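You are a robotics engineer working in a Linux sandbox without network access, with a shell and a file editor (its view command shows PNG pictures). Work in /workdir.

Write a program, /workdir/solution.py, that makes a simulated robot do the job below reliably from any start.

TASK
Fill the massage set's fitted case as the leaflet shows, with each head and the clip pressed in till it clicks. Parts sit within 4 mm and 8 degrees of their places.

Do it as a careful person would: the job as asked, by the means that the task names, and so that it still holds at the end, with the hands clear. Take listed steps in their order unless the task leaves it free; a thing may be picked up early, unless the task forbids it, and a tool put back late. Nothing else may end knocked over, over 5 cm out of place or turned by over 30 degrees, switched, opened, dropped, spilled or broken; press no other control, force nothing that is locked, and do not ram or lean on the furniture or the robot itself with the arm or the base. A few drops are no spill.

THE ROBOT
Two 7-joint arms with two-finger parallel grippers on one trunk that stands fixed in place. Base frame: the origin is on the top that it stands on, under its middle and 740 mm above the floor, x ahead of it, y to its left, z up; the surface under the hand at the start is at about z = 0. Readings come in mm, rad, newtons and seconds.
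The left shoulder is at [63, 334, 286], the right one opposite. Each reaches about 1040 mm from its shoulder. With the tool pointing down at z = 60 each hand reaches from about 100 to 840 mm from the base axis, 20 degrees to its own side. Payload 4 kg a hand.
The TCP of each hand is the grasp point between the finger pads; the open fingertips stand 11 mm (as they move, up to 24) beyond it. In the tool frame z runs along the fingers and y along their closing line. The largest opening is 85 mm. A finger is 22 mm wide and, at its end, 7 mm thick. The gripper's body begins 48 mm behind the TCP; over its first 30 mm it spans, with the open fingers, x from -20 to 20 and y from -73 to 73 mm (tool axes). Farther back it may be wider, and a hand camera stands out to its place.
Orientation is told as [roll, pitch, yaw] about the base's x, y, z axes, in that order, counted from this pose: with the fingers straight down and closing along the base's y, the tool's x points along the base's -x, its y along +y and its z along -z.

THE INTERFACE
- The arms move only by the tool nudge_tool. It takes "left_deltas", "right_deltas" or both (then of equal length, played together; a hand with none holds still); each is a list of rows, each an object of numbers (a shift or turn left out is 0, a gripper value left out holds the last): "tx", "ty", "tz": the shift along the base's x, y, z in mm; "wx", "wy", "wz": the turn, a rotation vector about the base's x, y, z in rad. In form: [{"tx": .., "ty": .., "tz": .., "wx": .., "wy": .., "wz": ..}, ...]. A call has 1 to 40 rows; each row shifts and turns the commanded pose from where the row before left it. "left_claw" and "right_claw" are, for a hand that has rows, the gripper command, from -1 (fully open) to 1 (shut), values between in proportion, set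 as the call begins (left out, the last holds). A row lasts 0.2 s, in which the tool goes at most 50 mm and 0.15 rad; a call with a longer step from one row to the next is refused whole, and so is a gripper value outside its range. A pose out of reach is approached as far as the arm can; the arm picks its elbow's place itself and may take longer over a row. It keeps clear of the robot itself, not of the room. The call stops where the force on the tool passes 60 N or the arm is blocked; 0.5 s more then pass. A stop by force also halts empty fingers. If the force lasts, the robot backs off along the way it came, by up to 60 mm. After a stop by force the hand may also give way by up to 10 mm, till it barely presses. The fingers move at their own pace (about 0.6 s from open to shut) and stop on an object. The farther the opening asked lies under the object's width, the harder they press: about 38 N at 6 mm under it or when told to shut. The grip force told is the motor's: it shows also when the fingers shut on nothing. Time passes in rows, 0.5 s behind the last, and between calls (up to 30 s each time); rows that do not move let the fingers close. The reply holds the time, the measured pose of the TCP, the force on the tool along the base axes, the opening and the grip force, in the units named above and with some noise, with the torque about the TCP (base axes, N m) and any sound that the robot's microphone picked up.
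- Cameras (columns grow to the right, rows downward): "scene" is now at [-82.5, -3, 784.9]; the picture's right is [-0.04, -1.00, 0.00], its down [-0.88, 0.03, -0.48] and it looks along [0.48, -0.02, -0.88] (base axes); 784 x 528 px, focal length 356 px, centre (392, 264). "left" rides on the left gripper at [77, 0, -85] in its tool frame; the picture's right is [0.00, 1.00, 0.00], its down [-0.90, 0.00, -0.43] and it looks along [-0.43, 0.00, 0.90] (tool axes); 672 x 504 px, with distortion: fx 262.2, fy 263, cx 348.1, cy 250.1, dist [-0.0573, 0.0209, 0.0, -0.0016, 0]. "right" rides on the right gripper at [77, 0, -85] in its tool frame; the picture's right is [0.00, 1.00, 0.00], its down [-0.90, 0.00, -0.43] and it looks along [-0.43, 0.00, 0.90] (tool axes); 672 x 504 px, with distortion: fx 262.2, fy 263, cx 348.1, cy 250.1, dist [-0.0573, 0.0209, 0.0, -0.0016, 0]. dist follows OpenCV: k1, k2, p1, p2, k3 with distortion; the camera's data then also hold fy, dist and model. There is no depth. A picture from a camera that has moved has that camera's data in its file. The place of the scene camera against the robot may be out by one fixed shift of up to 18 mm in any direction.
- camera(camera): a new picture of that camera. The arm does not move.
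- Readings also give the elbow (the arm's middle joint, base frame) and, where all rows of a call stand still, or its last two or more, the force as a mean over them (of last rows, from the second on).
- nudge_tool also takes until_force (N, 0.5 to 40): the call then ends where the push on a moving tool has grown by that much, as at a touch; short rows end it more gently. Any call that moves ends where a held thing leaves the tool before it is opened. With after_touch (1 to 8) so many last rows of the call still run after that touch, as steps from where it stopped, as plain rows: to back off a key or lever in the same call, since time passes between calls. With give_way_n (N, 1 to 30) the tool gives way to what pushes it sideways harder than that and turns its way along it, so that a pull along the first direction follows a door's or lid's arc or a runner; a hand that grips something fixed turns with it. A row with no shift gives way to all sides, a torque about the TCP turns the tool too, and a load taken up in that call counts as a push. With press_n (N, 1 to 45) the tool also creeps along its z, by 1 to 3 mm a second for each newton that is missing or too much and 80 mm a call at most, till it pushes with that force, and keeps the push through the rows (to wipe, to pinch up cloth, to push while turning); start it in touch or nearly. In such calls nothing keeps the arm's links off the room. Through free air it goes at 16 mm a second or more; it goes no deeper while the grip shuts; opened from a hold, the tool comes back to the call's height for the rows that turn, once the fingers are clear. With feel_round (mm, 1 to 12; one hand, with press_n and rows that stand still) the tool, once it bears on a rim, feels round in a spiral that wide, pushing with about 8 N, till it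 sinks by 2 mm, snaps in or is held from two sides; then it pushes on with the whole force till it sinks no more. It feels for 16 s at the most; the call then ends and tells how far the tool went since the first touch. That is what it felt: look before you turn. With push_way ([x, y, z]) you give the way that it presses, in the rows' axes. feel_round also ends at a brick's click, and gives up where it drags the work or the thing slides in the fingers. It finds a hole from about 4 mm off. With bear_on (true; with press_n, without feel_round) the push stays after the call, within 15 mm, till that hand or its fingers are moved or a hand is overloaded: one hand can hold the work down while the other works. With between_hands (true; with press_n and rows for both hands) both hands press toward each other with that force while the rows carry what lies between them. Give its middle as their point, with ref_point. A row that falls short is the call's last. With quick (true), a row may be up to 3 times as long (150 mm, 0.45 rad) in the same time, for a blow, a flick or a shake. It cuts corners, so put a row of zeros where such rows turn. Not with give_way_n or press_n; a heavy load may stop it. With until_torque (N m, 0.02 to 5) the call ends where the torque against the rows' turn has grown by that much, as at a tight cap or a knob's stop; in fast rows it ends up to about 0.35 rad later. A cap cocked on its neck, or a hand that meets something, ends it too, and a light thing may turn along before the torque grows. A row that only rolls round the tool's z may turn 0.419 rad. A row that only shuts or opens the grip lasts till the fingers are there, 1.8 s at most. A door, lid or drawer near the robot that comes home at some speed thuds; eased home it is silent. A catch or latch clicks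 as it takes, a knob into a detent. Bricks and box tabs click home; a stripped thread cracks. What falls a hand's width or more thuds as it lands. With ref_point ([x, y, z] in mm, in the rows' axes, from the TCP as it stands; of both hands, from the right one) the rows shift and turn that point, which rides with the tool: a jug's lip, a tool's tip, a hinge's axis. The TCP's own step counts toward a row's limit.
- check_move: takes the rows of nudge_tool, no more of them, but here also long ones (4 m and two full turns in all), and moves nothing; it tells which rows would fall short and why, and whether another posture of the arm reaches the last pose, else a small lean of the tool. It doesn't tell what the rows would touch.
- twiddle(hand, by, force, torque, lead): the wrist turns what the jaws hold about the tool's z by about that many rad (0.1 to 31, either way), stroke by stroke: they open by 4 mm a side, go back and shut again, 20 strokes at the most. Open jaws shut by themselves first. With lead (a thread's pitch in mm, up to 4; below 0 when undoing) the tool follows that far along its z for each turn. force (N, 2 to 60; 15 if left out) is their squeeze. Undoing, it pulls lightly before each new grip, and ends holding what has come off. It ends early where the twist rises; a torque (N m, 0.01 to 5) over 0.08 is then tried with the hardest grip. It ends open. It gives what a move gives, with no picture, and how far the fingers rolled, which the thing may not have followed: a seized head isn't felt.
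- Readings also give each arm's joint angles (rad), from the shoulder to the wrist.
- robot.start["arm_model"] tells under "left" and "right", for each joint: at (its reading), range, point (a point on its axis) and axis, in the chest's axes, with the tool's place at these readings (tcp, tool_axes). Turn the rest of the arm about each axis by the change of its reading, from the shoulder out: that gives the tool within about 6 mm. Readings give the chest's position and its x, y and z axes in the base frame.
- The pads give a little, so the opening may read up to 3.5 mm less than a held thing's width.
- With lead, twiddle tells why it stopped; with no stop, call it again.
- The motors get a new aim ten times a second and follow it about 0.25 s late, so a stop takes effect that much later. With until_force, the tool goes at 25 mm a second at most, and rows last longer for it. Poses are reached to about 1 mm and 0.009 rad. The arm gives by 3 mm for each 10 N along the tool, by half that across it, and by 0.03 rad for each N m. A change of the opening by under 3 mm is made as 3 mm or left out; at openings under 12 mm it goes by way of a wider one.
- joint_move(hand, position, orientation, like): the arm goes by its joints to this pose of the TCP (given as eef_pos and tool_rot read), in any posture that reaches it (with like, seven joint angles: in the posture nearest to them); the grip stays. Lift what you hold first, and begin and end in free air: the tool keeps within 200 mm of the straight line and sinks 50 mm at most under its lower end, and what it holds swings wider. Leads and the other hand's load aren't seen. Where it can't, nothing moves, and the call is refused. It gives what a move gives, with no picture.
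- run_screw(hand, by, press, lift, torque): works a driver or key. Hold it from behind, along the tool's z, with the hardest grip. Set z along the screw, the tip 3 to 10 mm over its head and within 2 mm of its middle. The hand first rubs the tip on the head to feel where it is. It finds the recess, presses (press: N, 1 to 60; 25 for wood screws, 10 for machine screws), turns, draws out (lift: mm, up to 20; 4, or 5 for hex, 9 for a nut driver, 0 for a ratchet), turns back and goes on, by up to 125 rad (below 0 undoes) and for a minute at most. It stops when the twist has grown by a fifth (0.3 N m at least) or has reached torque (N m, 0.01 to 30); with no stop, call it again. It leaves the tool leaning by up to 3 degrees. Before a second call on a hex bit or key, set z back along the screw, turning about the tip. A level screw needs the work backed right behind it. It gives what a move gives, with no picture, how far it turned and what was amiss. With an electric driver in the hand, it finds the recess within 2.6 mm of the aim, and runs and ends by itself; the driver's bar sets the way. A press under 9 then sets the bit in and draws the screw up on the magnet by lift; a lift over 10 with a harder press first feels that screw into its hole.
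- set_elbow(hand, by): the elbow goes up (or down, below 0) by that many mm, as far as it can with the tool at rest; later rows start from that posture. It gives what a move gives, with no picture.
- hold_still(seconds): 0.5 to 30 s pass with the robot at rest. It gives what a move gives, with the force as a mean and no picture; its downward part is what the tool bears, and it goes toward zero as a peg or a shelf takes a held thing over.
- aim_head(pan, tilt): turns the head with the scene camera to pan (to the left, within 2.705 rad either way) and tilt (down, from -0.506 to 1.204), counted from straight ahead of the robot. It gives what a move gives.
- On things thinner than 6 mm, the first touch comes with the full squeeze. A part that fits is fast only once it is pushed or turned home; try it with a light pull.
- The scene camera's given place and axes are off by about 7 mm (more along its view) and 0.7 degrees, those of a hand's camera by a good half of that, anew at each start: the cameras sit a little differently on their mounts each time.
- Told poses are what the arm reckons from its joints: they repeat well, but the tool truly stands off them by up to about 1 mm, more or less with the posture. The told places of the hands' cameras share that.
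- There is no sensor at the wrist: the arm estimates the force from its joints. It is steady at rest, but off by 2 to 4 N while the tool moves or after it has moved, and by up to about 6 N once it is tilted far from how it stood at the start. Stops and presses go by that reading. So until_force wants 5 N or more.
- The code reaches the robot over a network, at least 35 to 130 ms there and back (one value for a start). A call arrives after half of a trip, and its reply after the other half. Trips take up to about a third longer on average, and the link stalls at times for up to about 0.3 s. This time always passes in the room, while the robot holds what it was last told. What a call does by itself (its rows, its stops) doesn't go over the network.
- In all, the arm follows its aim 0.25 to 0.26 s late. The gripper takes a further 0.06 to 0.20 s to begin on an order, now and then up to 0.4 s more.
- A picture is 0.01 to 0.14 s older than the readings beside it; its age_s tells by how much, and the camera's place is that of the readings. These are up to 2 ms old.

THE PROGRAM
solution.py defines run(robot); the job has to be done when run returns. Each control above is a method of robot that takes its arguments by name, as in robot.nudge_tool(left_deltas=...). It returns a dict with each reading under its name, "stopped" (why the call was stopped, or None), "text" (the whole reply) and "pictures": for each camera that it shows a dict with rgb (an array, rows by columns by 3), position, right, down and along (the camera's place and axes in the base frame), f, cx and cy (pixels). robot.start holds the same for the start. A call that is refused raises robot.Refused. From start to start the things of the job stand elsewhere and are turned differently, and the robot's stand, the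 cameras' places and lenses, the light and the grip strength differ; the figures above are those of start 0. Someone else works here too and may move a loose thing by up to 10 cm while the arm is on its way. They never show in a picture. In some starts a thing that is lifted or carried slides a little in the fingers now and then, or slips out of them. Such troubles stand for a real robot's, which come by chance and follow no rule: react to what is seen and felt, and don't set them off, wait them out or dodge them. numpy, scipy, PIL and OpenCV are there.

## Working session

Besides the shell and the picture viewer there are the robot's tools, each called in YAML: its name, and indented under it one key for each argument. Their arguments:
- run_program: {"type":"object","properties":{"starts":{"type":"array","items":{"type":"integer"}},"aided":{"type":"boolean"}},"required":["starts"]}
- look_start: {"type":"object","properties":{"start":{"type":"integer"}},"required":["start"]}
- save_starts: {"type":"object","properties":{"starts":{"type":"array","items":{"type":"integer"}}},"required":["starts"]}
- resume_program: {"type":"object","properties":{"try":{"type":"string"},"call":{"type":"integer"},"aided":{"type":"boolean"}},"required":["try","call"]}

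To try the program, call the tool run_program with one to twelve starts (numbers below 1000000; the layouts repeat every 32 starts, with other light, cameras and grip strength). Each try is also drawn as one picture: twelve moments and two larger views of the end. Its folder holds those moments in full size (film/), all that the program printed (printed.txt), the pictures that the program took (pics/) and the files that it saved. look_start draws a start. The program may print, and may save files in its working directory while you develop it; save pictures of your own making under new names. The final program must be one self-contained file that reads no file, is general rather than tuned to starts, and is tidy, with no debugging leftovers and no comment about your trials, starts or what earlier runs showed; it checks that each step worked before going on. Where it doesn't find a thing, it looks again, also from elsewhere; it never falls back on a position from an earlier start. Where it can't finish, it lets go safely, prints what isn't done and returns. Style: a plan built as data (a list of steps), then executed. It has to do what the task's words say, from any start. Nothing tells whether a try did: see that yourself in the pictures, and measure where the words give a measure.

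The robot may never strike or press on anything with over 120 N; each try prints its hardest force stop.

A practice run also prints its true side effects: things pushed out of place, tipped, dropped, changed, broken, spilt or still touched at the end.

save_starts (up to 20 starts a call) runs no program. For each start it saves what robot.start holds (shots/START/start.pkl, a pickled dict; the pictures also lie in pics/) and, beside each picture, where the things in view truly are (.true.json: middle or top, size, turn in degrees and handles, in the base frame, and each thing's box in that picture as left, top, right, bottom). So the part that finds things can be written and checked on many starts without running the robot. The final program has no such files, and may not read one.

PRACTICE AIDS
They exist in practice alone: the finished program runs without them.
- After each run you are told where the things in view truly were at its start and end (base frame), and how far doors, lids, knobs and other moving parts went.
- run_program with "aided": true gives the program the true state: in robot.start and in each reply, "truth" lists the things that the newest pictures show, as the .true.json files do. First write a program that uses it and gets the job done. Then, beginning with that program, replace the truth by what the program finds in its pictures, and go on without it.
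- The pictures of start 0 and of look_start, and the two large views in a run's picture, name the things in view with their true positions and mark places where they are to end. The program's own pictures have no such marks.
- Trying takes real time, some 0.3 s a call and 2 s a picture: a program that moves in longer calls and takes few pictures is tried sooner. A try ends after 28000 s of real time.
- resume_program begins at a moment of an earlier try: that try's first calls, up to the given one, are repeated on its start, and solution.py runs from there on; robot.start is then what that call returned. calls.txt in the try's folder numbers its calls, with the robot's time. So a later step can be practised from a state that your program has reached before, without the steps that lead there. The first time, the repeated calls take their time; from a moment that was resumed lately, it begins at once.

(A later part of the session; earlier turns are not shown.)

```bash
cd /workdir && cat src/5_finding.py
```

```text
# ---------------------------------------------------------------------------- finding things

PITCH = 4
XS, YS = np.arange(-100, 860, PITCH), np.arange(-860, 900, PITCH)  # a grid over the table


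def lay_out(view, images, level, xs=XS, ys=YS):
    """The view's images as seen from straight above, on a grid at that level."""
    pixels = view.project(np.stack(np.meshgrid(xs, ys, [level], indexing="ij"), -1)[:, :, 0])
    return [sample(image, pixels) for image in images]


@lru_cache(None)
def case_pattern(yaw):
    """The case from above, on the grid: light foam within a dark rim and around dark pockets."""
    pattern, inside = np.zeros((2, 232, 232), np.float32)
    def draw(image, corners, value):
        fine = corners @ turn("z", yaw)[:2, :2].T * 2 / PITCH + 116.5
        cv2.fillPoly(image, [np.round(16 * fine[:, ::-1]).astype(np.int32)], value, shift=4)
    draw(inside, rectangle(0, 0, 382, 232), 1)
    draw(pattern, FOAM, 1)
    for pocket in POCKETS:
        draw(pattern, pocket, 0)
    pattern = inside * (pattern - smooth(pattern, 8) / np.maximum(smooth(inside, 8), 1e-3))
    return cv2.resize(pattern, (116, 116), interpolation=cv2.INTER_AREA)


def find_case(view, others=(), near=None):
    """The case's fit in the view: anywhere, or turned much like the pose `near` and close to it."""
    light, seen = lay_out(view, [np.log(view.grey + 0.05), view.clear(others)], FOAM_TOP)
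    light = seen * np.clip(light - smooth(light * seen, 4) / (smooth(seen, 4) + 1e-3), -0.25, 0.25)
    yaws, within = range(0, 360, 3), 1
    if near is not None:
        yaws = round(yaw_of(near) / 3) * 3 + np.arange(-3, 4, 3)
        within = np.hypot(XS[:, None] - near[0, 3], YS - near[1, 3]) < 50
    guesses = []
    for yaw in yaws:
        score = cv2.filter2D(light, -1, case_pattern(yaw % 360), borderType=cv2.BORDER_CONSTANT) * within
        i, j = np.unravel_index(score.argmax(), score.shape)
        guesses.append((score[i, j], XS[i], YS[j], yaw))
    _, x, y, yaw = max(guesses)
    return fit_case(shift(x, y) @ turn("z", yaw), [view], others, slack=SEEN_ASKEW)


def calibrate(case, views):
    """The case's pose, and how each camera truly sits against its told pose, from the case's edges."""
    cameras = sorted({view.camera for view in views})
    slack = [[30, 30, 0.05, 2e-4, 2e-4, 0.1]]
    slack += [[20 if camera == "scene" else 6] * 3 + [0.012] * 3 for camera in cameras]
    slack += [[0.6] * 3 + [0.0015] * 3] * len(views)
    stiffness = 1 / np.ravel(slack) ** 2
    moved = np.zeros((len(slack), 6))
    for _ in range(3):
        normal, pull = np.diag(stiffness), -stiffness * moved.ravel()
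        here = case @ twist(moved[0])
        for k, view in enumerate(views):
            blocks = [1 + cameras.index(view.camera), 1 + len(cameras) + k]
            view.eye = view.told @ twist(moved[blocks].sum(0))
            seen = fit_case(here, [view], slack=SEEN_ASKEW) if moved.any() else find_case(view, near=here)
            if seen.good():
                edges = case_edges(seen.pose, view, 2)
                slopes = np.zeros((len(edges.points), len(slack), 6))
                slopes[:, 0], slopes[:, blocks] = edges.slopes(here), -edges.slopes(view.eye)[:, None]
                offsets = edges.offsets + slopes[:, 0] @ untwist(inverse(here) @ seen.pose)
                slopes = slopes.reshape(len(offsets), -1)
                weighted = slopes.T * edges.weights(2) * 4
                normal, pull = normal + weighted @ slopes, pull + weighted @ offsets
        moved += np.linalg.solve(normal, pull).reshape(-1, 6)
    fixes = {camera: twist(moved[1 + k]) for k, camera in enumerate(cameras)}
    for view in views:
        view.eye = view.told @ fixes[view.camera]
    return levelled(case @ twist(moved[0])), fixes


def find_leaflets(views):
    """The poses of the leaflets that stand at the back of the table."""
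    feet = np.array(list(product(range(400, 660, 10), range(-1200, 520, 10), (-4, 0, 4))), float)
    turns = Rotation.from_euler("z", feet[:, 2], degrees=True).as_matrix().transpose(0, 2, 1)
    border, inward = (v[np.arange(len(v)) // 4 % 2 == 0] for v in LEAFLET_EDGES)
    inner, outer = ((border + s * inward) @ turns + (feet * (1, 1, 0))[:, None] for s in (7, -7))
    score = np.zeros(len(feet))
    for view in views:
        light = np.log(cv2.dilate(view.grey, np.ones((3, 3))) + 0.05)
        near, far = view.project(inner), view.project(outer)
        clear = view.clear()
        score += (np.clip(sample(light, near) - sample(light, far), -0.15, 0.15)
                  * sample(clear, near) * sample(clear, far)).sum(1)
    found = []
    for _ in range(2):
        x, y, yaw = feet[score.argmax()]
        T = shift(x, y) @ turn("z", yaw)
        found.append(fit(leaflet_edges, T, views, T, ON_A_SURFACE * (1, 1, 1, 1, 1, 0.2), (9, 7, 5, 3, 3)))
        score[np.abs(feet[:, 1] - y) < 430] = -np.inf
    return [leaflet.pose for k, leaflet in enumerate(found) if k == 0 or leaflet.good(0.4, 15)]


def find_walls(views, others):
    """The x of the back wall and the y of the left one, from the dark seams at their feet."""
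    depth, weight = np.zeros((2, 2, len(XS), len(YS)))
    for view in views:
        light, seen = lay_out(view, [np.log(view.grey + 0.05), view.clear(others)], 0)
        seen = cv2.erode(seen, np.ones((9, 9)))
        for axis in (0, 1):
            beside = np.minimum(np.roll(light, 4, axis), np.roll(light, -4, axis))
            depth[axis] += seen * np.clip(beside - light, -0.05, 0.15)
            weight[axis] += seen
    back = np.sum(depth[0], 1) / (np.sum(weight[0], 1) + 150)
    x = XS[np.argmax(back * (XS > 600))]
    rows = XS < x
    left = np.sum(depth[1][rows], 0) / (np.sum(weight[1][rows], 0) + 60)
    return x, YS[np.argmax(left * (YS > 400))]


def stencils(part, T, eye, spot, pitch, half):
    """For each of the part's colours, weights that are high on its image and low just around it.

    The image is the one cast from the eye onto a level grid, centred on the spot.
    """
    paint = np.zeros((2 * half + 1,) * 2, np.uint8)
    solids = [(carry(T, solid), colour) for solid, colour in part.pieces]
    for points, colour in sorted(solids, key=lambda s: -np.linalg.norm(s[0].mean(0) - eye)):
        cast = eye + (points - eye) * (spot[2] - eye[2]) / np.minimum(points[:, 2:] - eye[2], -1)
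        cells = np.round(16 * ((cast - spot)[:, 1::-1] / pitch + half)).astype(np.int32)
        shade = part.colours.index(colour) + 2 if colour in part.colours else 1
        cv2.fillConvexPoly(paint, cv2.convexHull(cells), shade, shift=4)
    ring = (cv2.dilate(paint, np.ones((5, 5))) > 0) & (paint == 0)
    rim = cv2.erode(paint, np.ones((5, 5))) == 0
    inside = [(paint == k + 2) * (1 + 2 * rim) for k in range(len(part.colours))]
    return [(own / (own.sum() + 2) - ring / (ring.sum() + 1)).astype(np.float32) for own in inside]


class Search:
    """Looks for parts in a set of views, past the things that are known already."""

    def __init__(self, views, others):
        self.views, self.others = views, others
        self.clear = [view.clear(others) for view in views]

    def agreed(self, colour, level):
        """On the grid: which share of the views that see a cell show the colour there, and their number."""
        shown, seen = np.sum([lay_out(view, [view.mask(colour) * clear, clear], level)
                              for view, clear in zip(self.views, self.clear)], 0)
        return shown / np.maximum(seen, 0.7), seen

    def find(self, part, level=0.0, near=None):
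        """The part's pose, lying at that level, or None."""
        usual = part.resting((0, 0), 0, part.rests[0], level)
        solid, colour = part.pieces[0]
        share = self.agreed(colour, carry(usual, solid)[:, 2].mean())[0]
        share = smooth(share, part.size / 4 / PITCH) - 0.7 * smooth(share, part.size * 0.8 / PITCH)
        if near is not None:
            share *= np.hypot(XS[:, None] - near[0], YS - near[1]) < 150
        peaks = np.argwhere((share > 0.12) & (share == cv2.dilate(share, np.ones((11, 11)))))
        guesses, tried = [], []
        for i, j in sorted(peaks, key=lambda cell: -share[tuple(cell)]):
            spot = np.array([XS[i], YS[j], carry(usual, part.middle)[2]])
            if len(tried) < 12 and all(np.linalg.norm(spot - other) > 25 for other in tried):
                tried.append(spot)
                guesses += self.match(part, spot, level)
        best, worth = None, 0.3
        for score, T, views in sorted(guesses, key=lambda guess: -guess[0])[:5]:
            found = fit_part(part, T, views, self.others)
            DEBUG.append((score, found))
            if score * found.share > worth and found.good(0.5, 20):
                best, worth = found.pose, score * found.share
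        return best

    def match(self, part, spot, level):
        """The best (score, pose, views) for each way in which the part may rest near that spot."""
        pitch = part.size / 18
        half, reach = 30, 12
        ticks = pitch * np.arange(-half - reach, half + reach + 1)
        patches = []
        for view, clear in zip(self.views, self.clear):
            seen, *masks = lay_out(view, [clear, *map(view.mask, part.colours)], spot[2],
                                   spot[0] + ticks, spot[1] + ticks)
            ray = view.eye[:3, 3] - spot
            worth = seen[half:-half, half:-half].mean() ** 2 * min(view.focus[0] * ray[2] / (ray @ ray), 0.8)
            if worth > 0.04:
                patches.append((worth, view, [(mask - 0.5) * seen for mask in masks], seen))
        patches = sorted(patches, key=lambda patch: -patch[0])[:4]
        best = []
        for rest in part.rests if patches else ():
            guesses = []
            for yaw in range(0, 360, 12):
                T = part.resting(spot, yaw, rest, level)
                score, total = 0, 0
                for worth, view, masks, seen in patches:
                    for mask, stencil in zip(masks, stencils(part, T, view.eye[:3, 3], spot, pitch, half)):
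                        score += worth * cv2.matchTemplate(mask, stencil, cv2.TM_CCORR)
                        total += worth * (0.1 + 0.45 * np.sum(np.abs(stencil) * seen[reach:-reach, reach:-reach]))
                i, j = np.unravel_index(score.argmax(), score.shape)
                guesses.append((score[i, j] / total, shift((i - reach) * pitch, (j - reach) * pitch) @ T))
            best.append((*max(guesses, key=lambda guess: guess[0]), [patch[1] for patch in patches]))
        return best

    def clutter(self):
        """Boxes around whatever else the views agree to stand on the table."""
        boxes = []
        for level, top in ((12, 32), (40, 62), (65, 90)):
            share, seen = self.agreed(None, level)
            there = cv2.morphologyEx(np.uint8((share > 0.75) & (seen > 1.5)), cv2.MORPH_CLOSE, np.ones((5, 5)))
            cells = np.argwhere(there)
            points = np.c_[XS[cells[:, 0]], YS[cells[:, 1]], np.full(len(cells), 12)]
            for b in (*self.others, *STAND):
                there[tuple(cells[b.distance(points) < 14].T)] = 0
            for outline in cv2.findContours(there, cv2.RETR_EXTERNAL, cv2.CHAIN_APPROX_SIMPLE)[0]:
                (i, j), sides, yaw = cv2.minAreaRect(np.ascontiguousarray(outline[:, 0, ::-1]))
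                if min(sides) * PITCH > 8:
                    frame = shift(XS[0] + i * PITCH, YS[0] + j * PITCH, top / 2) @ turn("z", yaw)
                    boxes.append(Box(frame, np.r_[np.array(sides) * PITCH / 2 + 4, top / 2]))
        return boxes


def sight(view, points, others):
    """How well the view shows each point on the table, from 0 to 1."""
    rays = view.eye[:3, 3] - points
    sharpness = view.focus[0] * rays[:, 2] ** 2 / np.linalg.norm(rays, axis=1) ** 3
    return view.sees(points, others, grow=5) * np.minimum(sharpness / 0.5, 1)


DEBUG = []
```

```bash
cd /workdir && cat src/6_cell.py
```

```text
# ---------------------------------------------------------------------------- moving about

TABLE = box((-300, 1200), (-1500, 1500), (-100, 0))
ROW_KEYS = ("tx", "ty", "tz", "wx", "wy", "wz")


def rows_between(A, B, step):
    """Equal rows that take the tool from pose A to pose B, each `step` mm long at the most."""
    change = np.r_[B[:3, 3] - A[:3, 3], Rotation.from_matrix(B[:3, :3] @ A[:3, :3].T).as_rotvec()]
    count = int(max(np.linalg.norm(change[:3]) / step, np.linalg.norm(change[3:]) / 0.1)) + 1
    return [dict(zip(ROW_KEYS, (change / count).tolist()))] * count


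def tucked(joints):
    """The posture with the same bearing and roll whose hand hangs high over the table."""
    return np.array([joints[0] + 0.7 * joints[2], 0.15, 0, 1.55, 0, 1.44, joints[6]])


class Cell:
    """The robot in its room: what is known to stand where, and moves that keep clear of it."""

    def __init__(self, robot):
        self.robot = robot
        self.arms = {side: Arm(side, robot.start) for side in ("left", "right")}
        self.fixes = {camera: np.eye(4) for camera in ("scene", *self.arms)}
        self.latest = {}  # the newest view of each camera
        self.case, self.poses = None, {}
        self.walls, self.leaflets = [], []
        self.clicked = False
        self.failed = []  # strokes that went wrong
        self.clutter = [box((-300, 1200), (-1500, 1500), (0, 90))]  # till the table has been looked over

    def other(self, arm):
        return self.arms["right" if arm.side == "left" else "left"]

    def parts(self, but=None):
        return [b.moved(T) for name, T in self.poses.items() if name != but for b in PARTS[name].boxes]

    def darks(self, but=None):
        """The dark things, before which a dark outline does not show."""
        return [b.moved(self.case) for b in CASE_DARKS] + [
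            b.moved(T) for name, T in self.poses.items() if name != but and DARK in PARTS[name].colours
            for b in PARTS[name].boxes]

    def scenery(self):
        return self.walls + self.leaflets + [CASE_BOX.moved(self.case)]

    def solids(self, but=None):
        return [TABLE, *STAND, *self.scenery(), *self.clutter, *self.parts(but)]

    def call(self, control, **arguments):
        try:
            reply = getattr(self.robot, control)(**arguments)
        except self.robot.Refused as refusal:
            raise Trouble(f"{control} was refused: {refusal}") from refusal
        if "left_eef_pos" in reply:
            for arm in self.arms.values():
                arm.read(reply)
        self.clicked |= any(sound in str(reply.get("heard")) for sound in ("snap", "click"))
        return reply

    def view(self, camera, picture):
        blockers = STAND + [b for arm in self.arms.values() for b in arm.boxes(arm.joints, arm.gap)]
        self.latest[camera] = View(picture, camera, self.fixes[camera], blockers)
        return self.latest[camera]

    def look(self, camera):
        return self.view(camera, self.call("camera", camera=camera)["pictures"][camera])

    def foresee(self, arm, tool):
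        """The view that the arm's camera would have with the tool at that pose."""
        view = copy.copy(self.latest[arm.side])
        view.eye = tool @ arm.mount @ self.fixes[arm.side]
        view.blockers = STAND + [b.moved(tool) for b in hand_boxes(round(arm.gap))]
        return view

    def nudge(self, arm, rows, opening=None, **options):
        if opening is not None:
            options[f"{arm.side}_claw"] = float(np.clip(1 - 2 * opening / OPEN, -1, 1))
        return self.call("nudge_tool", **{f"{arm.side}_deltas": rows}, **options)

    def set_fingers(self, arm, opening):
        """Opens or shuts the fingers and waits till they are there."""
        return self.nudge(arm, [{}] * 5, opening)

    def slide(self, arm, target, step=30, opening=None):
        """Moves the tool straight to the target through free air."""
        for _ in range(2):
            reply = self.nudge(arm, rows_between(arm.aim, target, step), opening)
            distance, angle = apart(arm.tool, target)
            arm.aim = target if distance < 1.5 and angle < 1 and not reply["stopped"] else arm.tool
            if reply["stopped"]:
                raise Trouble(f"the {arm.side} hand was stopped: {reply['stopped']}")
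            if arm.aim is target:
                return
        if distance > 3 or angle > 2:
            raise Trouble(f"the {arm.side} hand fell short by {distance:.0f} mm and {angle:.0f} degrees")

    def feel(self, arm, target, force=8, step=5):
        """Moves the tool straight towards the target till it touches something."""
        reply = self.nudge(arm, rows_between(arm.aim, target, step), until_force=force)
        arm.aim = arm.tool if reply["stopped"] or apart(arm.tool, target)[0] > 1.5 else target
        return reply

    def room(self, arm, joints, solids):
        """How far the whole arm with its load stays from the solids, for each row of joint angles."""
        return np.minimum(arm.room(joints, solids) - 5, hand_room(arm.forward(joints)[0], arm.gap, solids, arm.load))

    def path(self, arm, goal, solids):
        """Postures that lead to the goal, by straight moves of the joints that keep clear; or None."""
        ends = np.array([arm.joints, goal])
        least = self.room(arm, ends, solids) - 2
        stops = [*ends, *map(tucked, ends), tucked(ends.mean(0))]
        for joints, tool in zip(ends, arm.forward(ends)[0]):
            for way in (shift(z=90), shift(-60, 0, 180)):
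                raised, there = arm.solve(way @ tool, joints[None])
                stops += list(raised[there])
        scatter = np.random.default_rng(len(stops)).uniform(-1, 1, (14, 7)) * (0.8, 0.4, 0.5, 0.4, 0.5, 0.4, 1)
        stops = np.vstack([stops, tucked(ends.mean(0)) + scatter])
        usable = np.r_[True, True, (arm.leeway(stops[2:]) > 0.1) & (self.room(arm, stops[2:], solids) > 20)]
        stops = stops[usable]

        def free(a, b):
            joints = np.linspace(a, b, int((np.abs(b - a) @ (24, 24, 16, 16, 12, 12, 5))) + 3)
            line = arm.forward(joints)[0][:, :3, 3]
            way = unit(line[-1] - line[0])
            if (np.linalg.norm(np.cross(line - line[0], way), axis=1).max() > 170
                    or line[:, 2].min() < min(line[0, 2], line[-1, 2]) - 35):
                return False
            away = np.linalg.norm(line[:, None] - arm.forward(ends)[0][:, :3, 3], axis=2)
            return (self.room(arm, joints, solids) >= np.minimum((least + 0.08 * away).min(1), 18)).all()

        queue, settled = [(0.0, [0])], set()
        while queue:
            cost, trail = heapq.heappop(queue)
            if trail[-1] in settled or (len(trail) > 1 and not free(*stops[trail[-2:]])):
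                continue
            if trail[-1] == 1:
                return stops[trail[1:]]
            settled.add(trail[-1])
            for k in set(range(len(stops))) - settled:
                heapq.heappush(queue, (cost + 1 + np.abs(stops[k] - stops[trail[-1]]).max(), trail + [k]))
        return None

    def follow(self, arm, postures, splits=2):
        """Moves the joints straight from posture to posture; a move that is refused is tried in halves."""
        for joints, tool in zip(postures, arm.forward(postures)[0]):
            try:
                reply = self.call("joint_move", hand=arm.side, position=tool[:3, 3].tolist(), like=joints.tolist(),
                                  orientation=Rotation.from_matrix((tool @ DOWN)[:3, :3]).as_euler("xyz").tolist())
            except Trouble:
                if not splits:
                    raise
                self.follow(arm, np.linspace(arm.joints, joints, 3)[1:], splits - 1)
                continue
            arm.aim = arm.tool if reply["stopped"] else tool
            if reply["stopped"] or apart(arm.tool, tool)[0] > 10:
                raise Trouble(f"the {arm.side} arm did not get through: {reply['stopped']}")

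    def park(self, arm, keep_free):
        """Takes the arm to a high place, away from the boxes."""
        solids = self.solids() + self.other(arm).boxes()
        places = np.array([tucked(arm.joints)] * 60)
        places[:, [0, 1, 6]] = list(product(-arm.sign * np.array([-0.3, 0, 0.3, 0.6, 1.0]), (0.15, -0.2),
                                            (arm.joints[6], -2.4, -1.2, 0, 1.2, 2.4)))
        places[:, 5] -= places[:, 1] - 0.15
        room = self.room(arm, places, keep_free)
        costs = np.abs(places - arm.joints) @ (1, 1, 0, 0, 0, 0, 1) + (40 - room) / 4
        for k in np.argsort(costs):
            if room[k] > 5 and self.room(arm, places[k:k + 1], solids)[0] > 20:
                postures = self.path(arm, places[k], solids)
                if postures is not None:
                    return self.follow(arm, postures)
        raise Trouble(f"the {arm.side} arm can't get out of the way")

    def travel(self, arm, goal, beyond=(), meeting=False):
        """Takes the arm to a posture. The other arm first makes way for it and for the postures beyond."""
        other, solids = self.other(arm), self.solids()
        ends = np.array([goal, *beyond])
        postures = None
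        if meeting or self.room(arm, ends, other.boxes()).min() > 25:
            postures = self.path(arm, goal, solids + other.boxes())
        if postures is None and not meeting:
            alone = self.path(arm, goal, solids)
            if alone is not None:
                trail = np.vstack([arm.joints, alone, ends])
                trail = np.vstack([np.linspace(a, b, 4) for a, b in zip(trail, trail[1:])])
                self.park(other, [b for joints in trail for b in arm.boxes(joints, arm.gap, arm.load)])
                postures = self.path(arm, goal, solids + other.boxes())
        if postures is None:
            raise Trouble(f"there is no free way for the {arm.side} arm")
        self.follow(arm, postures)

    def easiest(self, arm, tool, solids, room=15):
        """The most convenient posture for that pose of the tool as (cost, joints), or None."""
        postures = arm.postures(tool)
        if not len(postures):
            return None
        free = arm.room(postures, solids)
        costs = (0.3 * np.abs(postures - arm.joints).max(1) + 0.8 * np.abs(postures[:, 2]) + (40 - free) / 15
                 + 4 * np.maximum(0.3 - arm.leeway(postures), 0) + 4 * np.maximum(0.4 - np.abs(postures[:, 5]), 0))
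        k = np.argmin(costs + 100 * (free < room))
        return (costs[k], postures[k]) if free[k] >= room else None

    def vantages(self, arm, tools):
        """Those of the tool's poses that the arm can safely take, each as (cost, joints, tool)."""
        solids = self.solids()
        for tool in tools:
            if hand_room([tool], arm.gap, solids, arm.load)[0] > 30:
                found = self.easiest(arm, tool, solids, 25)
                if found:
                    yield (*found, tool)

    # ------------------------------------------------------------------------ getting to know the room

    def find_case_anew(self, views):
        """Finds the case in the views, or else with the head turned."""
        for k, pan in enumerate([None] * len(views) + [0, 0.4, -0.4]):
            if pan is not None:
                self.call("aim_head", pan=pan, tilt=1.1)
            view = views[k] if pan is None else self.look("scene")
            found = find_case(view, self.parts() if self.poses else ())
            if found.good(0.6, 120):
                return levelled(found.pose), view
        raise Trouble("the case is not in sight")

    def take_bearings(self, views, margin):
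        """Calibrates the cameras on the case, then finds the leaflets and the walls."""
        self.case, fixes = calibrate(self.case, views)
        self.fixes.update(fixes)
        self.leaflets = [Box(b.frame, b.half, margin) for b in map(LEAFLET_BOX.moved, find_leaflets(views))]
        back, left = find_walls(views, self.leaflets + [CASE_BOX.moved(self.case)])
        self.walls = [box((back - margin - 3, back + 900), (-1500, 1500), (0, 1500)),
                      box((-500, 1500), (left - margin - 3, left + 900), (0, 1500))]

    def circle_case(self, arm):
        """Views of the case from four sides."""
        views, middle = [], self.case[:3, 3]
        homeward = unit((arm.points[1] - middle) * (1, 1, 0))
        yaws = [0, 90, 180, 270]
        while yaws:
            options = []
            for yaw, aside in product(yaws, (0, 80, -80, 160, 240)):
                spot = middle + homeward * aside + (0, 0, 240 if yaw % 180 else 170)
                for cost, joints, _ in self.vantages(arm, [pose(spot) @ turn("z", yaw) @ DOWN]):
                    options.append((cost + abs(aside) / 100, yaw, joints))
            if not options:
                break
            _, yaw, joints = min(options, key=lambda option: option[0])
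            yaws.remove(yaw)
            self.travel(arm, joints)
            views.append(self.look(arm.side))
        return views

    def look_over(self, views, points, wanted, most):
        """Further views, each from where it adds most, till the points have been seen well enough."""
        others = self.leaflets + self.walls
        lack = wanted - sum(sight(view, points, others) for view in views) * np.ones(len(points))
        tools = [shift(x, y, 260) @ turn("z", yaw) @ turn("y", -lean) @ DOWN for x, y, yaw, lean in
                 product(range(140, 620, 110), range(-660, 700, 120), range(0, 360, 90), (0, 20))]
        tools = [T for T in tools if np.linalg.norm(points - T[:3, 3], axis=1).min() < 400]
        options = [(arm, joints, sight(self.foresee(arm, tool), points, others)) for arm in self.arms.values()
                   for _, joints, tool in self.vantages(arm, [T for T in tools if T[1, 3] * arm.sign > -100])]
        more = []
        while options and len(more) < most:
            gains = [np.minimum(shown, np.maximum(lack, 0)) @ np.maximum(lack, 0)
                     / (6 + np.abs(joints - arm.joints).max()) for arm, joints, shown in options]
            if max(gains) < 0.001 * len(points):
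                break
            arm, joints, _ = options.pop(int(np.argmax(gains)))
            try:
                self.travel(arm, joints)
            except Trouble:
                continue
            more.append(self.look(arm.side))
            lack -= sight(more[-1], points, others)
        return more

    def table_points(self):
        """Points all over the free table, as far as the hands reach."""
        points = np.array(list(product(range(30, 760, 30), range(-680, 800, 30), [15])), float)
        return points[clearance(points[:, None], 0, self.scenery() + STAND) > 15]

    def survey(self):
        views = [self.view(camera, picture) for camera, picture in self.robot.start["pictures"].items()]
        self.case, view = self.find_case_anew(sorted(views, key=lambda view: view.camera != "scene"))
        views += [view] * (view not in views)
        self.take_bearings(views, margin=12)
        for arm in self.arms.values():
            views += self.circle_case(arm)
        self.take_bearings(views, margin=2)
        views += self.look_over(views, self.table_points(), wanted=2, most=8)
        views.append(self.look("scene"))
        self.take_bearings(views, margin=0)
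        return views
```

```bash
cd /workdir && cat src/7_ways.py
```

```text
# ---------------------------------------------------------------------------- ways to take and to put

UP = np.array([0.0, 0, 1])
DETOUR = 12  # the cost of laying a part down on its way


@dataclass
class Stroke:
    """A straight move of an arm from a free pose to one where it takes or leaves a load."""
    arm: Arm
    load: Load
    start: np.ndarray
    end: np.ndarray
    postures: np.ndarray  # at the start and at the end
    opening: float
    cost: float


def lowest(tool, gap):
    return carry(tool, hand_skin(round(gap)))[:, 2].min()


def hold(grip, T, way, flip=1, pitch=0, roll=0):
    """The tool's pose for a grip on a part at T, with the fingers pointing about that way."""
    across = flip * T[:3, :3] @ grip.across
    way = unit(way - (way @ across) * across)
    frame = pose(carry(T, grip.at), np.column_stack([np.cross(across, way), across, way]))
    return frame @ turn("x", roll) @ turn("y", pitch) @ shift(z=grip.depth - tip_reach(grip.width))


def holds(name, T, level):
    """The ways to hold a part that lies at T, as (awkwardness, tool, load), the plainest first."""
    part, found = PARTS[name], []
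    upright = T[2, 2] > 0.9
    for P, grip in product(part.alike(T) if upright else [T], part.top_grips if upright else part.side_grips):
        flips = (1,) if upright and part.turns != 1 else (1, -1)
        for flip, pitch, roll in product(flips, range(-45, 46, 15), range(-30, 31, 15) if grip.rolls else [0]):
            tool = hold(grip, P, -UP, flip, pitch, roll)
            back = max(level + 2 - min(lowest(tool, grip.width), lowest(tool, grip.width + 14)), 0) / -tool[2, 2]
            if abs(P[2, :3] @ grip.across) < 0.4 and back < grip.depth - 1.5:
                tool = tool @ shift(z=-back)
                awkwardness = grip.cost + abs(pitch) / 10 + abs(roll) / 6
                found.append((awkwardness, tool, Load(name, inverse(tool) @ P, grip.width)))
    return sorted(found, key=lambda option: option[0])


def second_holds(load):
    """The holds from above that the other hand can take on a held part, as (cost, its tool, its load).

    The other tool's pose is given in the frame of the first one.
    """
    part, found = PARTS[load.name], []
    giver = hand_boxes(round(load.width + 10))
    for P, grip in product(part.alike(load.pose), part.top_grips):
        tool = hold(grip, P, -P[:3, 2])
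        room = hand_room([tool @ shift(z=-back) for back in (0, 20, 40)], grip.width + 14, giver).min()
        if room > 2 and 50 < angle_between(tool[:3, 2], UP) < 150:
            crossed = grip.cost + 2 * abs(tool[1, 1])
            found.append((max(8 - room, 0) / 2 + crossed, tool, Load(load.name, inverse(tool) @ P, grip.width)))
    return sorted(found, key=lambda option: option[0])


class Planner(Cell):
    """Works out how a part gets from where it lies into its place."""

    def stroke(self, arm, end, load, backs, solids, spares=(20, 13, 8)):
        """A clear stroke to the pose `end`, from the first of the offsets `backs` that allows one."""
        spares = [spare for spare in spares if load.width + spare <= OPEN]
        for back, spare in product(backs, spares):
            tools = [pose(share * back) @ end for share in (0, 0.12, 0.25, 0.5, 0.75, 1)]
            room = hand_room(tools, load.width + spare, solids).min()
            if room < (5 if spare > spares[-1] else 2):
                continue
            found = self.easiest(arm, end, solids + [TABLE], 8)
            if found is None:
                return None
            joints, there = arm.solve(tools[-1], found[1][None])
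            if there[0] and arm.leeway(joints[0]) > 0.06 and arm.room(joints, solids)[0] > 8:
                cost = found[0] + max(12 - room, 0) / 4 + (spares[0] - spare) / 10
                cost += 4 * max(0.3 - arm.leeway(joints[0]), 0) + (back is not backs[0])
                return Stroke(arm, load, tools[-1], end, np.array([joints[0], found[1]]), load.width + spare, cost)
        return None

    def beside(self, name, level):
        """The solids that a hand has to keep clear of over a surface at that level."""
        return [*STAND, *self.walls, *self.leaflets, *self.clutter, *self.parts(but=name),
                *([] if level else [CASE_BOX.moved(self.case)])]

    def way_down(self, arm, load, T, level):
        """The stroke that takes or leaves the load at pose T, on a surface at that level; or None."""
        end = T @ inverse(load.pose)
        if lowest(end, load.width) < level + 1 or end[2, 2] > -0.55:
            return None
        up = unit(UP - end[2, 1] * end[:3, 1])
        return self.stroke(arm, end, load, [100 * up, -100 * end[:3, 2], 60 * up], self.beside(load.name, level))

    def way_in(self, arm, load):
        """The stroke that puts the load in its place; or None."""
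        part = PARTS[load.name]
        strokes = []
        for T in part.alike(self.case @ part.place):
            end = T @ inverse(load.pose)
            if lowest(end, load.width) > FOAM_TOP - 2.5 and end[2, 2] < -0.8:
                strokes.append(self.stroke(arm, end, load, [95 * UP], self.beside(load.name, FOAM_TOP), (12, 8)))
        strokes = [stroke for stroke in strokes if stroke and not self.has_failed(stroke)]
        return min(strokes, key=lambda stroke: stroke.cost, default=None)

    def onward(self, arm, load):
        """The cost of getting a held part into its place without laying it down; inf if it can't be done."""
        stroke = self.way_in(arm, load)
        if stroke:
            return stroke.cost
        for cost, _, second in second_holds(load)[:1]:
            stroke = self.way_in(self.other(arm), second)
            if stroke:
                return cost + stroke.cost
        return np.inf

    def way_to_take(self, name, T, most=np.inf):
        """The best stroke for taking the part from T, of a cost below `most`; or None.

        One that needs the part laid down again on the way counts as costly.
        """
        level = FOAM_TOP * (carry(T, PARTS[name].cloud)[:, 2].min() > FOAM_TOP / 2)
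        own = [b.moved(T) for b in PARTS[name].boxes]
        best = None
        for awkwardness, tool, load in holds(name, T, level):
            if awkwardness >= most:
                break
            if hand_room([tool], min(load.width + 20, OPEN), own)[0] < 1:
                continue
            for arm in self.arms.values():
                stroke = self.way_down(arm, load, tool @ load.pose, level)
                if stroke and awkwardness + stroke.cost < most and not self.has_failed(stroke):
                    stroke.cost += awkwardness + min(self.onward(arm, load), DETOUR)
                    if stroke.cost < most:
                        best, most = stroke, stroke.cost
        return best

    def has_failed(self, stroke):
        return any(other.arm is stroke.arm and within(other.end, stroke.end, 12, 10) for other in self.failed)

    def way_across(self, giver, load):
        """The strokes of both arms for passing the load to the other hand in the air; or None."""
        taker, solids = self.other(giver), self.solids(but=load.name)
        best, most = None, np.inf
        for cost, tool, second in second_holds(load)[:4]:
            if not self.way_in(taker, second):
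                continue
            middle = carry(load.pose, PARTS[load.name].middle)
            down, over = unit(UP + tool[:3, 2]), unit(UP - tool[:3, 2]) * taker.sign
            meeting = pose(middle, np.column_stack([np.cross(over, -down), over, -down]))
            for x, y, z, yaw in product((370, 310, 430), (0, 90, -90), (160, 220), (0, 25, -25)):
                detour = cost + abs(x - 370) / 100 + abs(y) / 150 + (z - 160) / 50 + abs(yaw) / 40
                end = shift(x, y, z) @ turn("z", yaw) @ inverse(meeting)
                if detour + 0.5 >= most or hand_room([end], load.width + 22, solids, load)[0] < 25:
                    continue
                giving = self.stroke(giver, end, load, [-55 * end[:3, 2]], solids, (22,))
                taking = giving and self.stroke(taker, end @ tool, second, [-60 * (end @ tool)[:3, 2]], solids, (14,))
                if (taking and detour + giving.cost + taking.cost < most and not self.has_failed(taking)
                        and taker.room(taking.postures, giver.boxes(giving.postures[1], load.width)).min() > 15):
                    best, most = (giving, taking), detour + giving.cost + taking.cost
        return best

    def way_to_set_down(self, arm, load, useful=True):
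        """The stroke that lays the load on a free spot; if `useful`, one from which it gets on directly."""
        part, solids = PARTS[load.name], self.beside(load.name, 0)
        spots = np.array(list(product(range(120, 620, 25), range(-560, 600, 25), [20])), float)
        room = clearance(spots[:, None], part.size - 10, solids)
        costs = np.hypot(spots[:, 0] - 300, spots[:, 1]) / 150 + (40 - room) / 8 + 100 * (room < 15)
        for _ in range(25):
            spot = spots[costs.argmin()]
            if costs.min() > 100:
                break
            costs[np.linalg.norm(spots - spot, axis=1) < 60] = np.inf
            options = []
            for rest, yaw in product(part.rests, range(0, 360, 30)):
                T = part.resting(spot, yaw, rest)
                stroke = self.way_down(arm, load, T, 0)
                if stroke and clearance(carry(T, part.skin), 0, solids) > 15 and not self.has_failed(stroke):
                    options.append((stroke, T))
            for stroke, T in sorted(options, key=lambda option: option[0].cost)[:5]:
                if not useful or self.way_to_take(load.name, T, most=DETOUR):
                    return stroke
        return None

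    def way_straight_down(self, arm):
        """The stroke that lowers the load onto whatever lies under it."""
        end = shift(z=-carry(arm.tool @ arm.load.pose, PARTS[arm.load.name].cloud)[:, 2].min()) @ arm.tool
        return Stroke(arm, arm.load, arm.tool, end, np.array([arm.joints] * 2), min(arm.load.width + 15, OPEN), 0)
```

```bash
cd /workdir && cat src/8_job.py; cat dev.py build.sh
```

```text
# ---------------------------------------------------------------------------- the job

# How far a thing may be off, in mm along and in degrees about the axes.
IN_THE_HAND = np.array([1.5, 1, 1, 2, 3, 2])  # a held part, in the tool's axes
SLIPPED = np.array([8, 1.5, 8, 5, 25, 5])
SEEN_CLOSE = np.array([5, 5, 0.7, 0.15, 0.15, 2])  # the case, as one camera sees it
LEFT_THERE = np.array([3, 3, 3, 4, 4, 4])  # a part that has been let go
TOUCH, PRESSES, HARDEST_PRESS = 10, (18, 30), 40  # N; beyond about 30 N a head slides in the fingers
STIFFNESS = 1.75  # N for each mm by which the tool is told to go deeper
MOVES_PER_STEP = 16


class Job(Planner):
    def __init__(self, robot):
        super().__init__(robot)
        self.done = []
        self.lost = {}  # where each missing part was last
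        self.way_out = {}  # for a hand that is down among things, the free pose from which it went in

    # ------------------------------------------------------------------------ seeing

    def take_stock(self):
        views = self.survey()
        search = Search(views, self.scenery())
        for name in sorted(PARTS, key=lambda name: -PARTS[name].size):
            found = search.find(PARTS[name])
            if found is not None:
                self.poses[name] = found
                if DARK in PARTS[name].colours:
                    search = Search(views, self.scenery() + self.parts())
        self.clutter = Search(views, self.scenery() + self.parts()).clutter()

    def lose(self, name, why):
        self.lost[name] = carry(self.poses.pop(name), PARTS[name].middle)
        raise Trouble(f"the {name} {why}")

    def find_again(self, name):
        """Looks for a missing part from where the cameras are, then from near it, then from all over."""
        part, near = PARTS[name], self.lost.get(name)
        self.call("hold_still", seconds=1.5)
        views = [self.look(camera) for camera in self.fixes]
        for reach in (0, 130, np.inf, np.inf)[2 * (near is None):]:
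            points = self.table_points()
            if reach < np.inf:
                points = points[np.linalg.norm(points - near, axis=1) < reach]
            if len(points):
                views += self.look_over(views[-1:], points, wanted=2, most=2 if reach < np.inf else 5)
                views.append(self.look("scene"))
            known = self.walls + self.leaflets + self.parts()
            for level, others in ((0, known + [CASE_BOX.moved(self.case)]), (FOAM_TOP, known)):
                found = Search(views, others).find(part, level, near if reach < np.inf else None)
                if found is not None:
                    self.poses[name] = found
                    return
        raise Trouble(f"the {name} is not in sight")

    def refit(self, stroke, share):
        """Measures where the part lies, with the camera of the hand that is about to take it."""
        name = stroke.load.name
        found = fit_part(PARTS[name], self.poses[name], [self.look(stroke.arm.side)], self.parts(but=name),
                         self.darks(but=name), reaches=(9, 7, 5, 3, 2, 2))
        if not found.good(share, 15):
            self.failed.append(stroke)
            self.lose(name, "is not where it was")
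        self.poses[name] = found.pose
        return found.pose

    def case_in(self, view, arm):
        """The case's pose as this view shows it. If it has been moved, all in it has moved along."""
        others = self.parts() + (arm.load.boxes(arm.tool) if arm.load else [])
        found = fit_case(self.case, [view], others, slack=SEEN_CLOSE)
        if found.good(0.6, 30) and apart(found.pose, self.case)[0] < 4:
            return found.pose
        self.withdraw(arm)
        before, self.case = self.case, self.find_case_anew([self.look("scene"), self.look(arm.side)])[0]
        for name in self.done:
            self.poses[name] = self.case @ inverse(before) @ self.poses[name]
        raise Trouble("the case is not where it was")

    def check_grip(self, arm):
        load = arm.load
        if load and arm.gap < load.width / 2:
            self.poses[load.name], arm.load = arm.tool @ load.pose, None
            self.lose(load.name, "slipped out of the fingers")

    def check_load(self, arm, views):
        """Makes sure that the load is still held, and measures in the views how it sits in the hand."""
        self.check_grip(arm)
        T, frame = arm.tool @ arm.load.pose, arm.tool @ shift(z=10)
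        measure = partial(fit_part, PARTS[arm.load.name], views=views, darks=self.darks(), frame=frame)
        best, refined = measure(T, reaches=()), measure(T, slack=IN_THE_HAND)
        if len(views) > 1 or refined.share > best.share + 0.05:
            best = refined
        if not best.good(0.75, 15):
            guesses = [frame @ shift(z=z) @ turn("y", pitch) @ inverse(frame) @ T
                       for pitch, z in product((0, -15, 15, -30, 30), (0, 6))]
            slipped = max((measure(guess, reaches=(14, 10, 7, 5, 3, 2, 2), slack=SLIPPED) for guess in guesses),
                          key=lambda found: found.share * found.count - sum(apart(found.pose, T)) / 2)
            if slipped.share > best.share + 0.12 and slipped.count > best.count:
                best = slipped
        arm.load.pose = inverse(arm.tool) @ best.pose

    def check_seat(self, arm, name, place):
        """Makes sure that the arm's camera shows the part in its place, unless it has clicked in."""
        view = self.look(arm.side)
        case = self.case_in(view, arm)
        found = fit_part(PARTS[name], case @ place, [view], self.parts(but=name) + [CASE_BOX.moved(case)],
                         self.darks(but=name), slack=LEFT_THERE)
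        if self.clicked or found.good(0.6, 12) and within(found.pose, case @ place, 4.5, 7):
            return
        self.poses[name] = found.pose
        if not found.good(0.6, 12):
            self.lose(name, "does not show in its place")
        raise Trouble(f"the {name} sits askew")

    # ------------------------------------------------------------------------ handling

    def go_to_start(self, stroke):
        if not stroke.arm.load and abs(stroke.arm.gap - stroke.opening) > 3:
            self.set_fingers(stroke.arm, stroke.opening)
        with self.relying_on(stroke):
            self.travel(stroke.arm, stroke.postures[0], stroke.postures[1:])

    @contextmanager
    def relying_on(self, stroke):
        """Where the arms don't get to the stroke, another one is chosen next."""
        try:
            yield
        except Trouble:
            if not any(arm.load and arm.gap < arm.load.width / 2 for arm in self.arms.values()):
                self.failed.append(stroke)
            raise

    def give_up_on(self, stroke, why):
        self.failed.append(stroke)
        raise Trouble(f"the {stroke.arm.side} hand {why} the {stroke.load.name}")

    def set_out(self, stroke, end):
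        """Makes sure that the stroke's end is in reach, and notes the way back from it."""
        rows = rows_between(stroke.arm.aim, end, 25)
        if "fall short" in self.call("check_move", **{f"{stroke.arm.side}_deltas": rows})["text"]:
            self.give_up_on(stroke, "falls short with")
        self.way_out[stroke.arm.side] = stroke.start[:3, 3] - stroke.end[:3, 3] + end[:3, 3]

    def withdraw(self, arm):
        """Takes the hand back to the free place from which it went in."""
        if arm.side in self.way_out:
            way = self.way_out[arm.side] - arm.aim[:3, 3]
            self.slide(arm, pose(way / 4) @ arm.aim, step=8)
            self.slide(arm, pose(way * 3 / 4) @ arm.aim)
            del self.way_out[arm.side]

    def grip(self, stroke, end):
        """Shuts the fingers, with the tool about at `end`; that centres the part between them."""
        arm, load = stroke.arm, copy.copy(stroke.load)
        self.set_fingers(arm, 0)
        if not load.width - 5 < arm.gap < load.width + 3:
            self.set_fingers(arm, stroke.opening)
            self.give_up_on(stroke, "got no proper grip on")
        load.pose = pose(carry(inverse(arm.tool), end[:3, 3]) * (1, 0, 1)) @ load.pose
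        arm.load = load

    def let_go(self, arm, opening):
        self.set_fingers(arm, opening)
        self.poses[arm.load.name], arm.load = arm.tool @ arm.load.pose, None

    def pick(self, stroke):
        arm, name, planned = stroke.arm, stroke.load.name, self.poses[stroke.load.name]
        self.go_to_start(stroke)
        end = self.refit(stroke, 0.55) @ inverse(planned) @ stroke.end
        if not within(end, stroke.end, 5, 6):
            return
        end[2, 3] = stroke.end[2, 3]
        self.set_out(stroke, end)
        self.feel(arm, end)
        if not within(self.refit(stroke, 0.35) @ inverse(planned) @ stroke.end, end, 9, 8):
            raise Trouble(f"the {name} has moved")
        if not within(arm.tool, end, 3, 3):
            self.give_up_on(stroke, "met something on its way to")
        self.grip(stroke, end)
        del self.poses[name]
        self.withdraw(arm)

    def hand_over(self, giving, taking):
        giver, taker = giving.arm, taking.arm
        offset = inverse(giving.end @ giver.load.pose) @ taking.end
        if abs(taker.gap - taking.opening) > 3:
            self.set_fingers(taker, taking.opening)
        with self.relying_on(taking):
            self.travel(giver, giving.postures[1])
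            self.travel(taker, taking.postures[0], meeting=True)
        self.check_load(giver, [self.look(taker.side), self.look(giver.side)])
        end = giver.tool @ giver.load.pose @ offset
        if not within(end, taking.end, 8, 8):
            return
        self.set_out(taking, end)
        self.slide(taker, end @ shift(z=-40))
        self.feel(taker, end)
        self.check_grip(giver)
        if not within(taker.tool, end, 3, 3):
            self.give_up_on(taking, "met something on its way to")
        self.grip(taking, end)
        del self.way_out[taker.side]
        self.set_fingers(giver, giving.opening)
        giver.load, self.way_out[giver.side] = None, giving.start[:3, 3]
        self.withdraw(giver)
        self.check_load(taker, [self.look(taker.side), self.look(giver.side)])

    def set_down(self, stroke):
        arm = stroke.arm
        self.go_to_start(stroke)
        self.check_load(arm, [self.look(arm.side)])
        end = stroke.end @ stroke.load.pose @ inverse(arm.load.pose)
        if not within(end, stroke.end, 8, 8):
            return
        self.set_out(stroke, end)
        self.feel(arm, shift(z=-5) @ end, force=6)
        self.let_go(arm, stroke.opening)
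        self.withdraw(arm)

    def line_up(self, stroke, place):
        """Brings the load just over its place, steering by the hand's camera; tells whether it got there."""
        arm, above = stroke.arm, shift(z=FOAM_TOP + 4 - place[2, 3])
        view = self.look(arm.side)
        self.check_load(arm, [view])
        end = self.case_in(view, arm) @ place @ inverse(arm.load.pose)
        if not within(end, stroke.end, 8, 8):
            return False
        self.set_out(stroke, end)
        self.slide(arm, shift(z=85) @ end)
        self.feel(arm, above @ end)
        for _ in range(3):
            wanted = above @ self.case_in(self.look(arm.side), arm) @ place @ inverse(arm.load.pose)
            close = within(wanted @ arm.load.pose, arm.tool @ arm.load.pose, 1, 1)
            self.slide(arm, wanted @ inverse(arm.tool) @ arm.aim)
            if close:
                break
        return True

    def lower_in(self, arm, place):
        """Lowers the load into its pocket; where it meets the rim, the hand feels round for the opening."""
        def height():
            self.check_grip(arm)
            return (arm.tool @ arm.load.pose)[2, 3] - place[2, 3]

        self.feel(arm, shift(z=-height() - 12) @ arm.aim, force=TOUCH, step=3)
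        if height() > 8:
            self.nudge(arm, [{}] * 2, press_n=TOUCH, feel_round=4, push_way=[0, 0, -1])
            arm.aim = arm.tool
        if height() > 8:
            raise Trouble(f"the {arm.load.name} stays on the rim")

    def press(self, arm, force):
        self.feel(arm, shift(z=-3 - force / STIFFNESS) @ arm.aim, force=force, step=2)

    def press_on_top(self, arm, name):
        """Presses a part that sits in its hole home with the shut fingers."""
        top = carry(self.poses[name], PARTS[name].cloud)[:, 2].max()
        over = shift(*self.poses[name][:2, 3], top + 30) @ pose(axes=arm.aim[:3, :3]) @ shift(z=-tip_reach(0))
        self.way_out[arm.side] = arm.aim[:3, 3]
        self.slide(arm, pose(over[:3, 3] * (1, 1, 0) + arm.aim[2, 3] * UP, over[:3, :3]), opening=0)
        self.set_fingers(arm, 0)
        self.feel(arm, shift(z=-42) @ over)
        self.press(arm, HARDEST_PRESS)
        self.withdraw(arm)

    def put_in(self, action, stroke):
        arm, name = stroke.arm, stroke.load.name
        place = inverse(self.case) @ stroke.end @ stroke.load.pose
        self.go_to_start(stroke)
        if not self.line_up(stroke, place):
            return
        self.clicked = False
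        self.lower_in(arm, place)
        for force in PRESSES if action == "press" else ():
            self.press(arm, force)
            if self.clicked:
                break
        self.let_go(arm, stroke.opening)
        self.poses[name] = self.case @ place
        self.withdraw(arm)
        if action == "press" and not self.clicked:
            self.press_on_top(arm, name)
        self.check_seat(arm, name, place)
        self.done.append(name)

    # ------------------------------------------------------------------------ the steps

    def advance(self, action, name):
        """Takes the part one move nearer to its place."""
        for arm in self.arms.values():
            self.withdraw(arm)
            self.check_grip(arm)
        arm = next((arm for arm in self.arms.values() if arm.load), None)
        if arm is None and name not in self.poses:
            self.find_again(name)
        elif arm is None and (stroke := self.way_to_take(name, self.poses[name])):
            self.pick(stroke)
        elif arm and (stroke := self.way_in(arm, arm.load)):
            self.put_in(action, stroke)
        elif arm and (strokes := self.way_across(arm, arm.load)):
            self.hand_over(*strokes)
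        elif arm and (stroke := self.way_to_set_down(arm, arm.load)):
            self.set_down(stroke)
        elif self.failed:
            self.failed.clear()
        else:
            raise DeadEnd(f"there is no way on for the {name}")

    def carry_out(self, action, name):
        self.failed.clear()
        for _ in range(MOVES_PER_STEP):
            try:
                self.advance(action, name)
            except Trouble as trouble:
                print(f"{name}: {trouble}")
            if name in self.done:
                return
        raise DeadEnd(f"the {name} did not go in")

    def stand_down(self):
        """Lays down whatever is still held and takes the hands clear."""
        for arm, _ in product(self.arms.values(), range(4)):
            try:
                self.withdraw(arm)
                self.check_grip(arm)
                if arm.load:
                    self.set_down(self.way_to_set_down(arm, arm.load, useful=False) or self.way_straight_down(arm))
            except Trouble as trouble:
                print(trouble)


def run(robot):
    job = Job(robot)
    try:
        job.take_stock()
        for action, name in PLAN:
            job.carry_out(action, name)
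    except (Trouble, DeadEnd) as reason:
        print(f"Stopping: {reason}.")
    job.stand_down()
    missing = [name for _, name in PLAN if name not in job.done]
    print(f"Not in the case: {', '.join(missing)}." if missing else "The case is filled.")

# ======================================================================== practice wrapper
import pickle as _pickle, time as _time, traceback as _tb
np.set_printoptions(precision=2, suppress=True, linewidth=220)
class _Spy:
    def __init__(s, robot):
        s.r, s.Refused, s.start, s.log, s.n, s.truth, s.clock = robot, robot.Refused, robot.start, [], 0, {}, 0
        s.keep('start', {}, robot.start)
    def keep(s, name, kw, rep):
        r = dict(rep)
        if 'pictures' in r: r['pictures'] = {c: {k: v for k, v in p.items() if k != 'rgb'} for c, p in r['pictures'].items()}
        s.log.append((s.n, name, kw, r)); s.clock = rep.get('clock', s.clock)
        for t in rep.get('truth', None) or []: s.truth[t['name']] = t
    def __getattr__(s, name):
        def f(**kw):
            s.n += 1
            try: rep = getattr(s.r, name)(**kw)
            except s.Refused as e:
                s.log.append((s.n, name, kw, {'refused': str(e)})); print('   REFUSED', s.n, name, e); raise
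            s.keep(name, kw, rep)
            ex = [l[:200] for l in rep['text'].split('\n') if not l.startswith(('left_', 'right_', 'clock', 'chest', 'head pan', 'truth')) and 'joints allow' not in l and 'by as much as was asked' not in l]
            if ex and name not in ('camera', 'check_move'): print('   TEXT', s.n, name, ex)
            return rep
        return f
_run = run
def run(robot):
    global SPY
    SPY = _Spy(robot); t0 = _time.time()
    try: _run(SPY)
    except Exception: print(_tb.format_exc())
    finally:
        _pickle.dump(SPY.log, open('log.pkl', 'wb')); _pickle.dump(globals().get('REC'), open('rec.pkl', 'wb'))
        print('calls', SPY.n, 'clock', SPY.clock, 'real', round(_time.time() - t0), 'cpu', round(_time.process_time()))
_KEY = dict(gun='display massage gun', battery='battery pack', charger='charger', bottle='oil bottle', clip='holding clip')
def _tru(n): return SPY.truth.get(_KEY.get(n, n + ' head'))
def _say(*a): print(f'[{SPY.n} {SPY.clock:.0f}s]', *a)
def _wrap(cls, name, before=None, after=None):
    f = getattr(cls, name)
    def g(self, *a, **k):
        b = before(self, *a, **k) if before else None
        r = f(self, *a, **k)
        if after: after(self, r, b, *a, **k)
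        return r
    setattr(cls, name, g)
def _err(n, T):
    t = _tru(n); return None if not t else (carry(T, PARTS[n].middle) - t['centre']).round(1)
def _tw(T): return untwist(T) * [1, 1, 1, 57.3, 57.3, 57.3]
def _lean(T): return round(angle_between(T[:3, 2], -UP))
def _hand(a):
    t = _tru(a.load.name); T = a.tool @ a.load.pose
    return t and f"err {_err(a.load.name, T)} tilt {angle_between(T[:3, 2], UP):.0f}/{t['tilt']}"
if 'Job' in globals():
    _wrap(Job, 'take_stock', after=lambda s, r, b: _say('stock', {n: (None if n not in s.poses or _err(n, s.poses[n]) is None else round(float(np.linalg.norm(_err(n, s.poses[n]))))) for n in PARTS}, 'clutter', len(s.clutter)))
    _wrap(Job, 'carry_out', before=lambda s, a, n: _say('=====', n))
    _wrap(Job, 'go_to_start', before=lambda s, k: _say('stroke', k.arm.side, k.load.name, 'at', k.end[:3, 3].round(), 'lean', _lean(k.end), 'w', k.load.width, 'cost', round(k.cost, 1)))
    _wrap(Job, 'hand_over', before=lambda s, g, t: _say('handover', g.end[:3, 3].round(), _tw(inverse(g.end) @ t.end).round()))
    _wrap(Job, 'find_again', before=lambda s, n: _say('FIND AGAIN', n), after=lambda s, r, b, n: _say(' found', _err(n, s.poses[n]), _tru(n)))
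    _wrap(Job, 'park', before=lambda s, a, k: _say('park', a.side))
    _wrap(Job, 'feel', after=lambda s, r, b, a, T, **k: (r['stopped'] or apart(a.tool, T)[0] > 1.5) and _say(' feel', k, 'miss', a.tool[:3, 3] - T[:3, 3], 'gap', a.gap, bool(r['stopped']), a.load and f'bottom {(a.tool @ a.load.pose)[2, 3]:.1f}'))
    def _fits():
        r = ' '.join(_FITS[:3]) + (f' +{len(_FITS) - 3}' if len(_FITS) > 3 else ''); _FITS.clear(); return r
    _FITS = []
    _wrap(Job, 'check_load', before=lambda s, a, v: (_FITS.clear(), a.load.pose)[1], after=lambda s, r, b, a, v: _say(' load', len(v), _fits(), _tw(shift(z=-10) @ a.load.pose @ inverse(b) @ shift(z=10)).round(1), _hand(a), 'gap', a.gap))
    _wrap(Job, 'refit', before=lambda s, k, h: _FITS.clear(), after=lambda s, r, b, k, h: _say(' refit', _fits(), _err(k.load.name, r)))
    _wrap(Job, 'case_in', after=lambda s, r, b, v, a: _say(' case', _tw(inverse(s.case) @ r).round(1)) if apart(s.case, r)[0] > 1.5 else 0)
    _wrap(Job, 'check_seat', before=lambda s, *a: _FITS.clear(), after=lambda s, r, b, a, n, P: _say(' SEAT', n, r, _fits(), 'click', s.clicked, 'err', _err(n, s.case @ P), 'tilt', _tru(n) and _tru(n)['tilt']))
    _fit_part = fit_part
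    def fit_part(part, T, views, *a, **k):
        r = _fit_part(part, T, views, *a, **k)
        _FITS.append(f'({r.share:.2f} n{r.count} {apart(T, r.pose)[0]:.1f}/{apart(T, r.pose)[1]:.1f})')
        return r
    REC = []
    def _rec(kind, name, T, views, s): REC.extend((getattr(v, 'n', 0), kind, name, T.copy(), v.eye.copy()) for v in views)
    _wrap(Job, 'look', after=lambda s, r, b, c: setattr(r, 'n', SPY.n))
    _wrap(Job, 'check_load', after=lambda s, r, b, a, v: _rec('load', a.load.name, a.tool @ a.load.pose, v, s))
    _wrap(Job, 'case_in', after=lambda s, r, b, v, a: _rec('case', 'case', r, [v], s))
    _wrap(Job, 'refit', after=lambda s, r, b, k, h: _rec('refit', k.load.name, r, [s.latest[k.arm.side]], s))
#!/bin/bash
# build.sh [final | extra files]
cd /workdir
if [ "$1" = final ]; then cat src/[0-9]*.py > solution.py; else cat src/[0-9]*.py "$@" dev.py > solution.py; fi
python -m py_compile solution.py && wc -l solution.py
```

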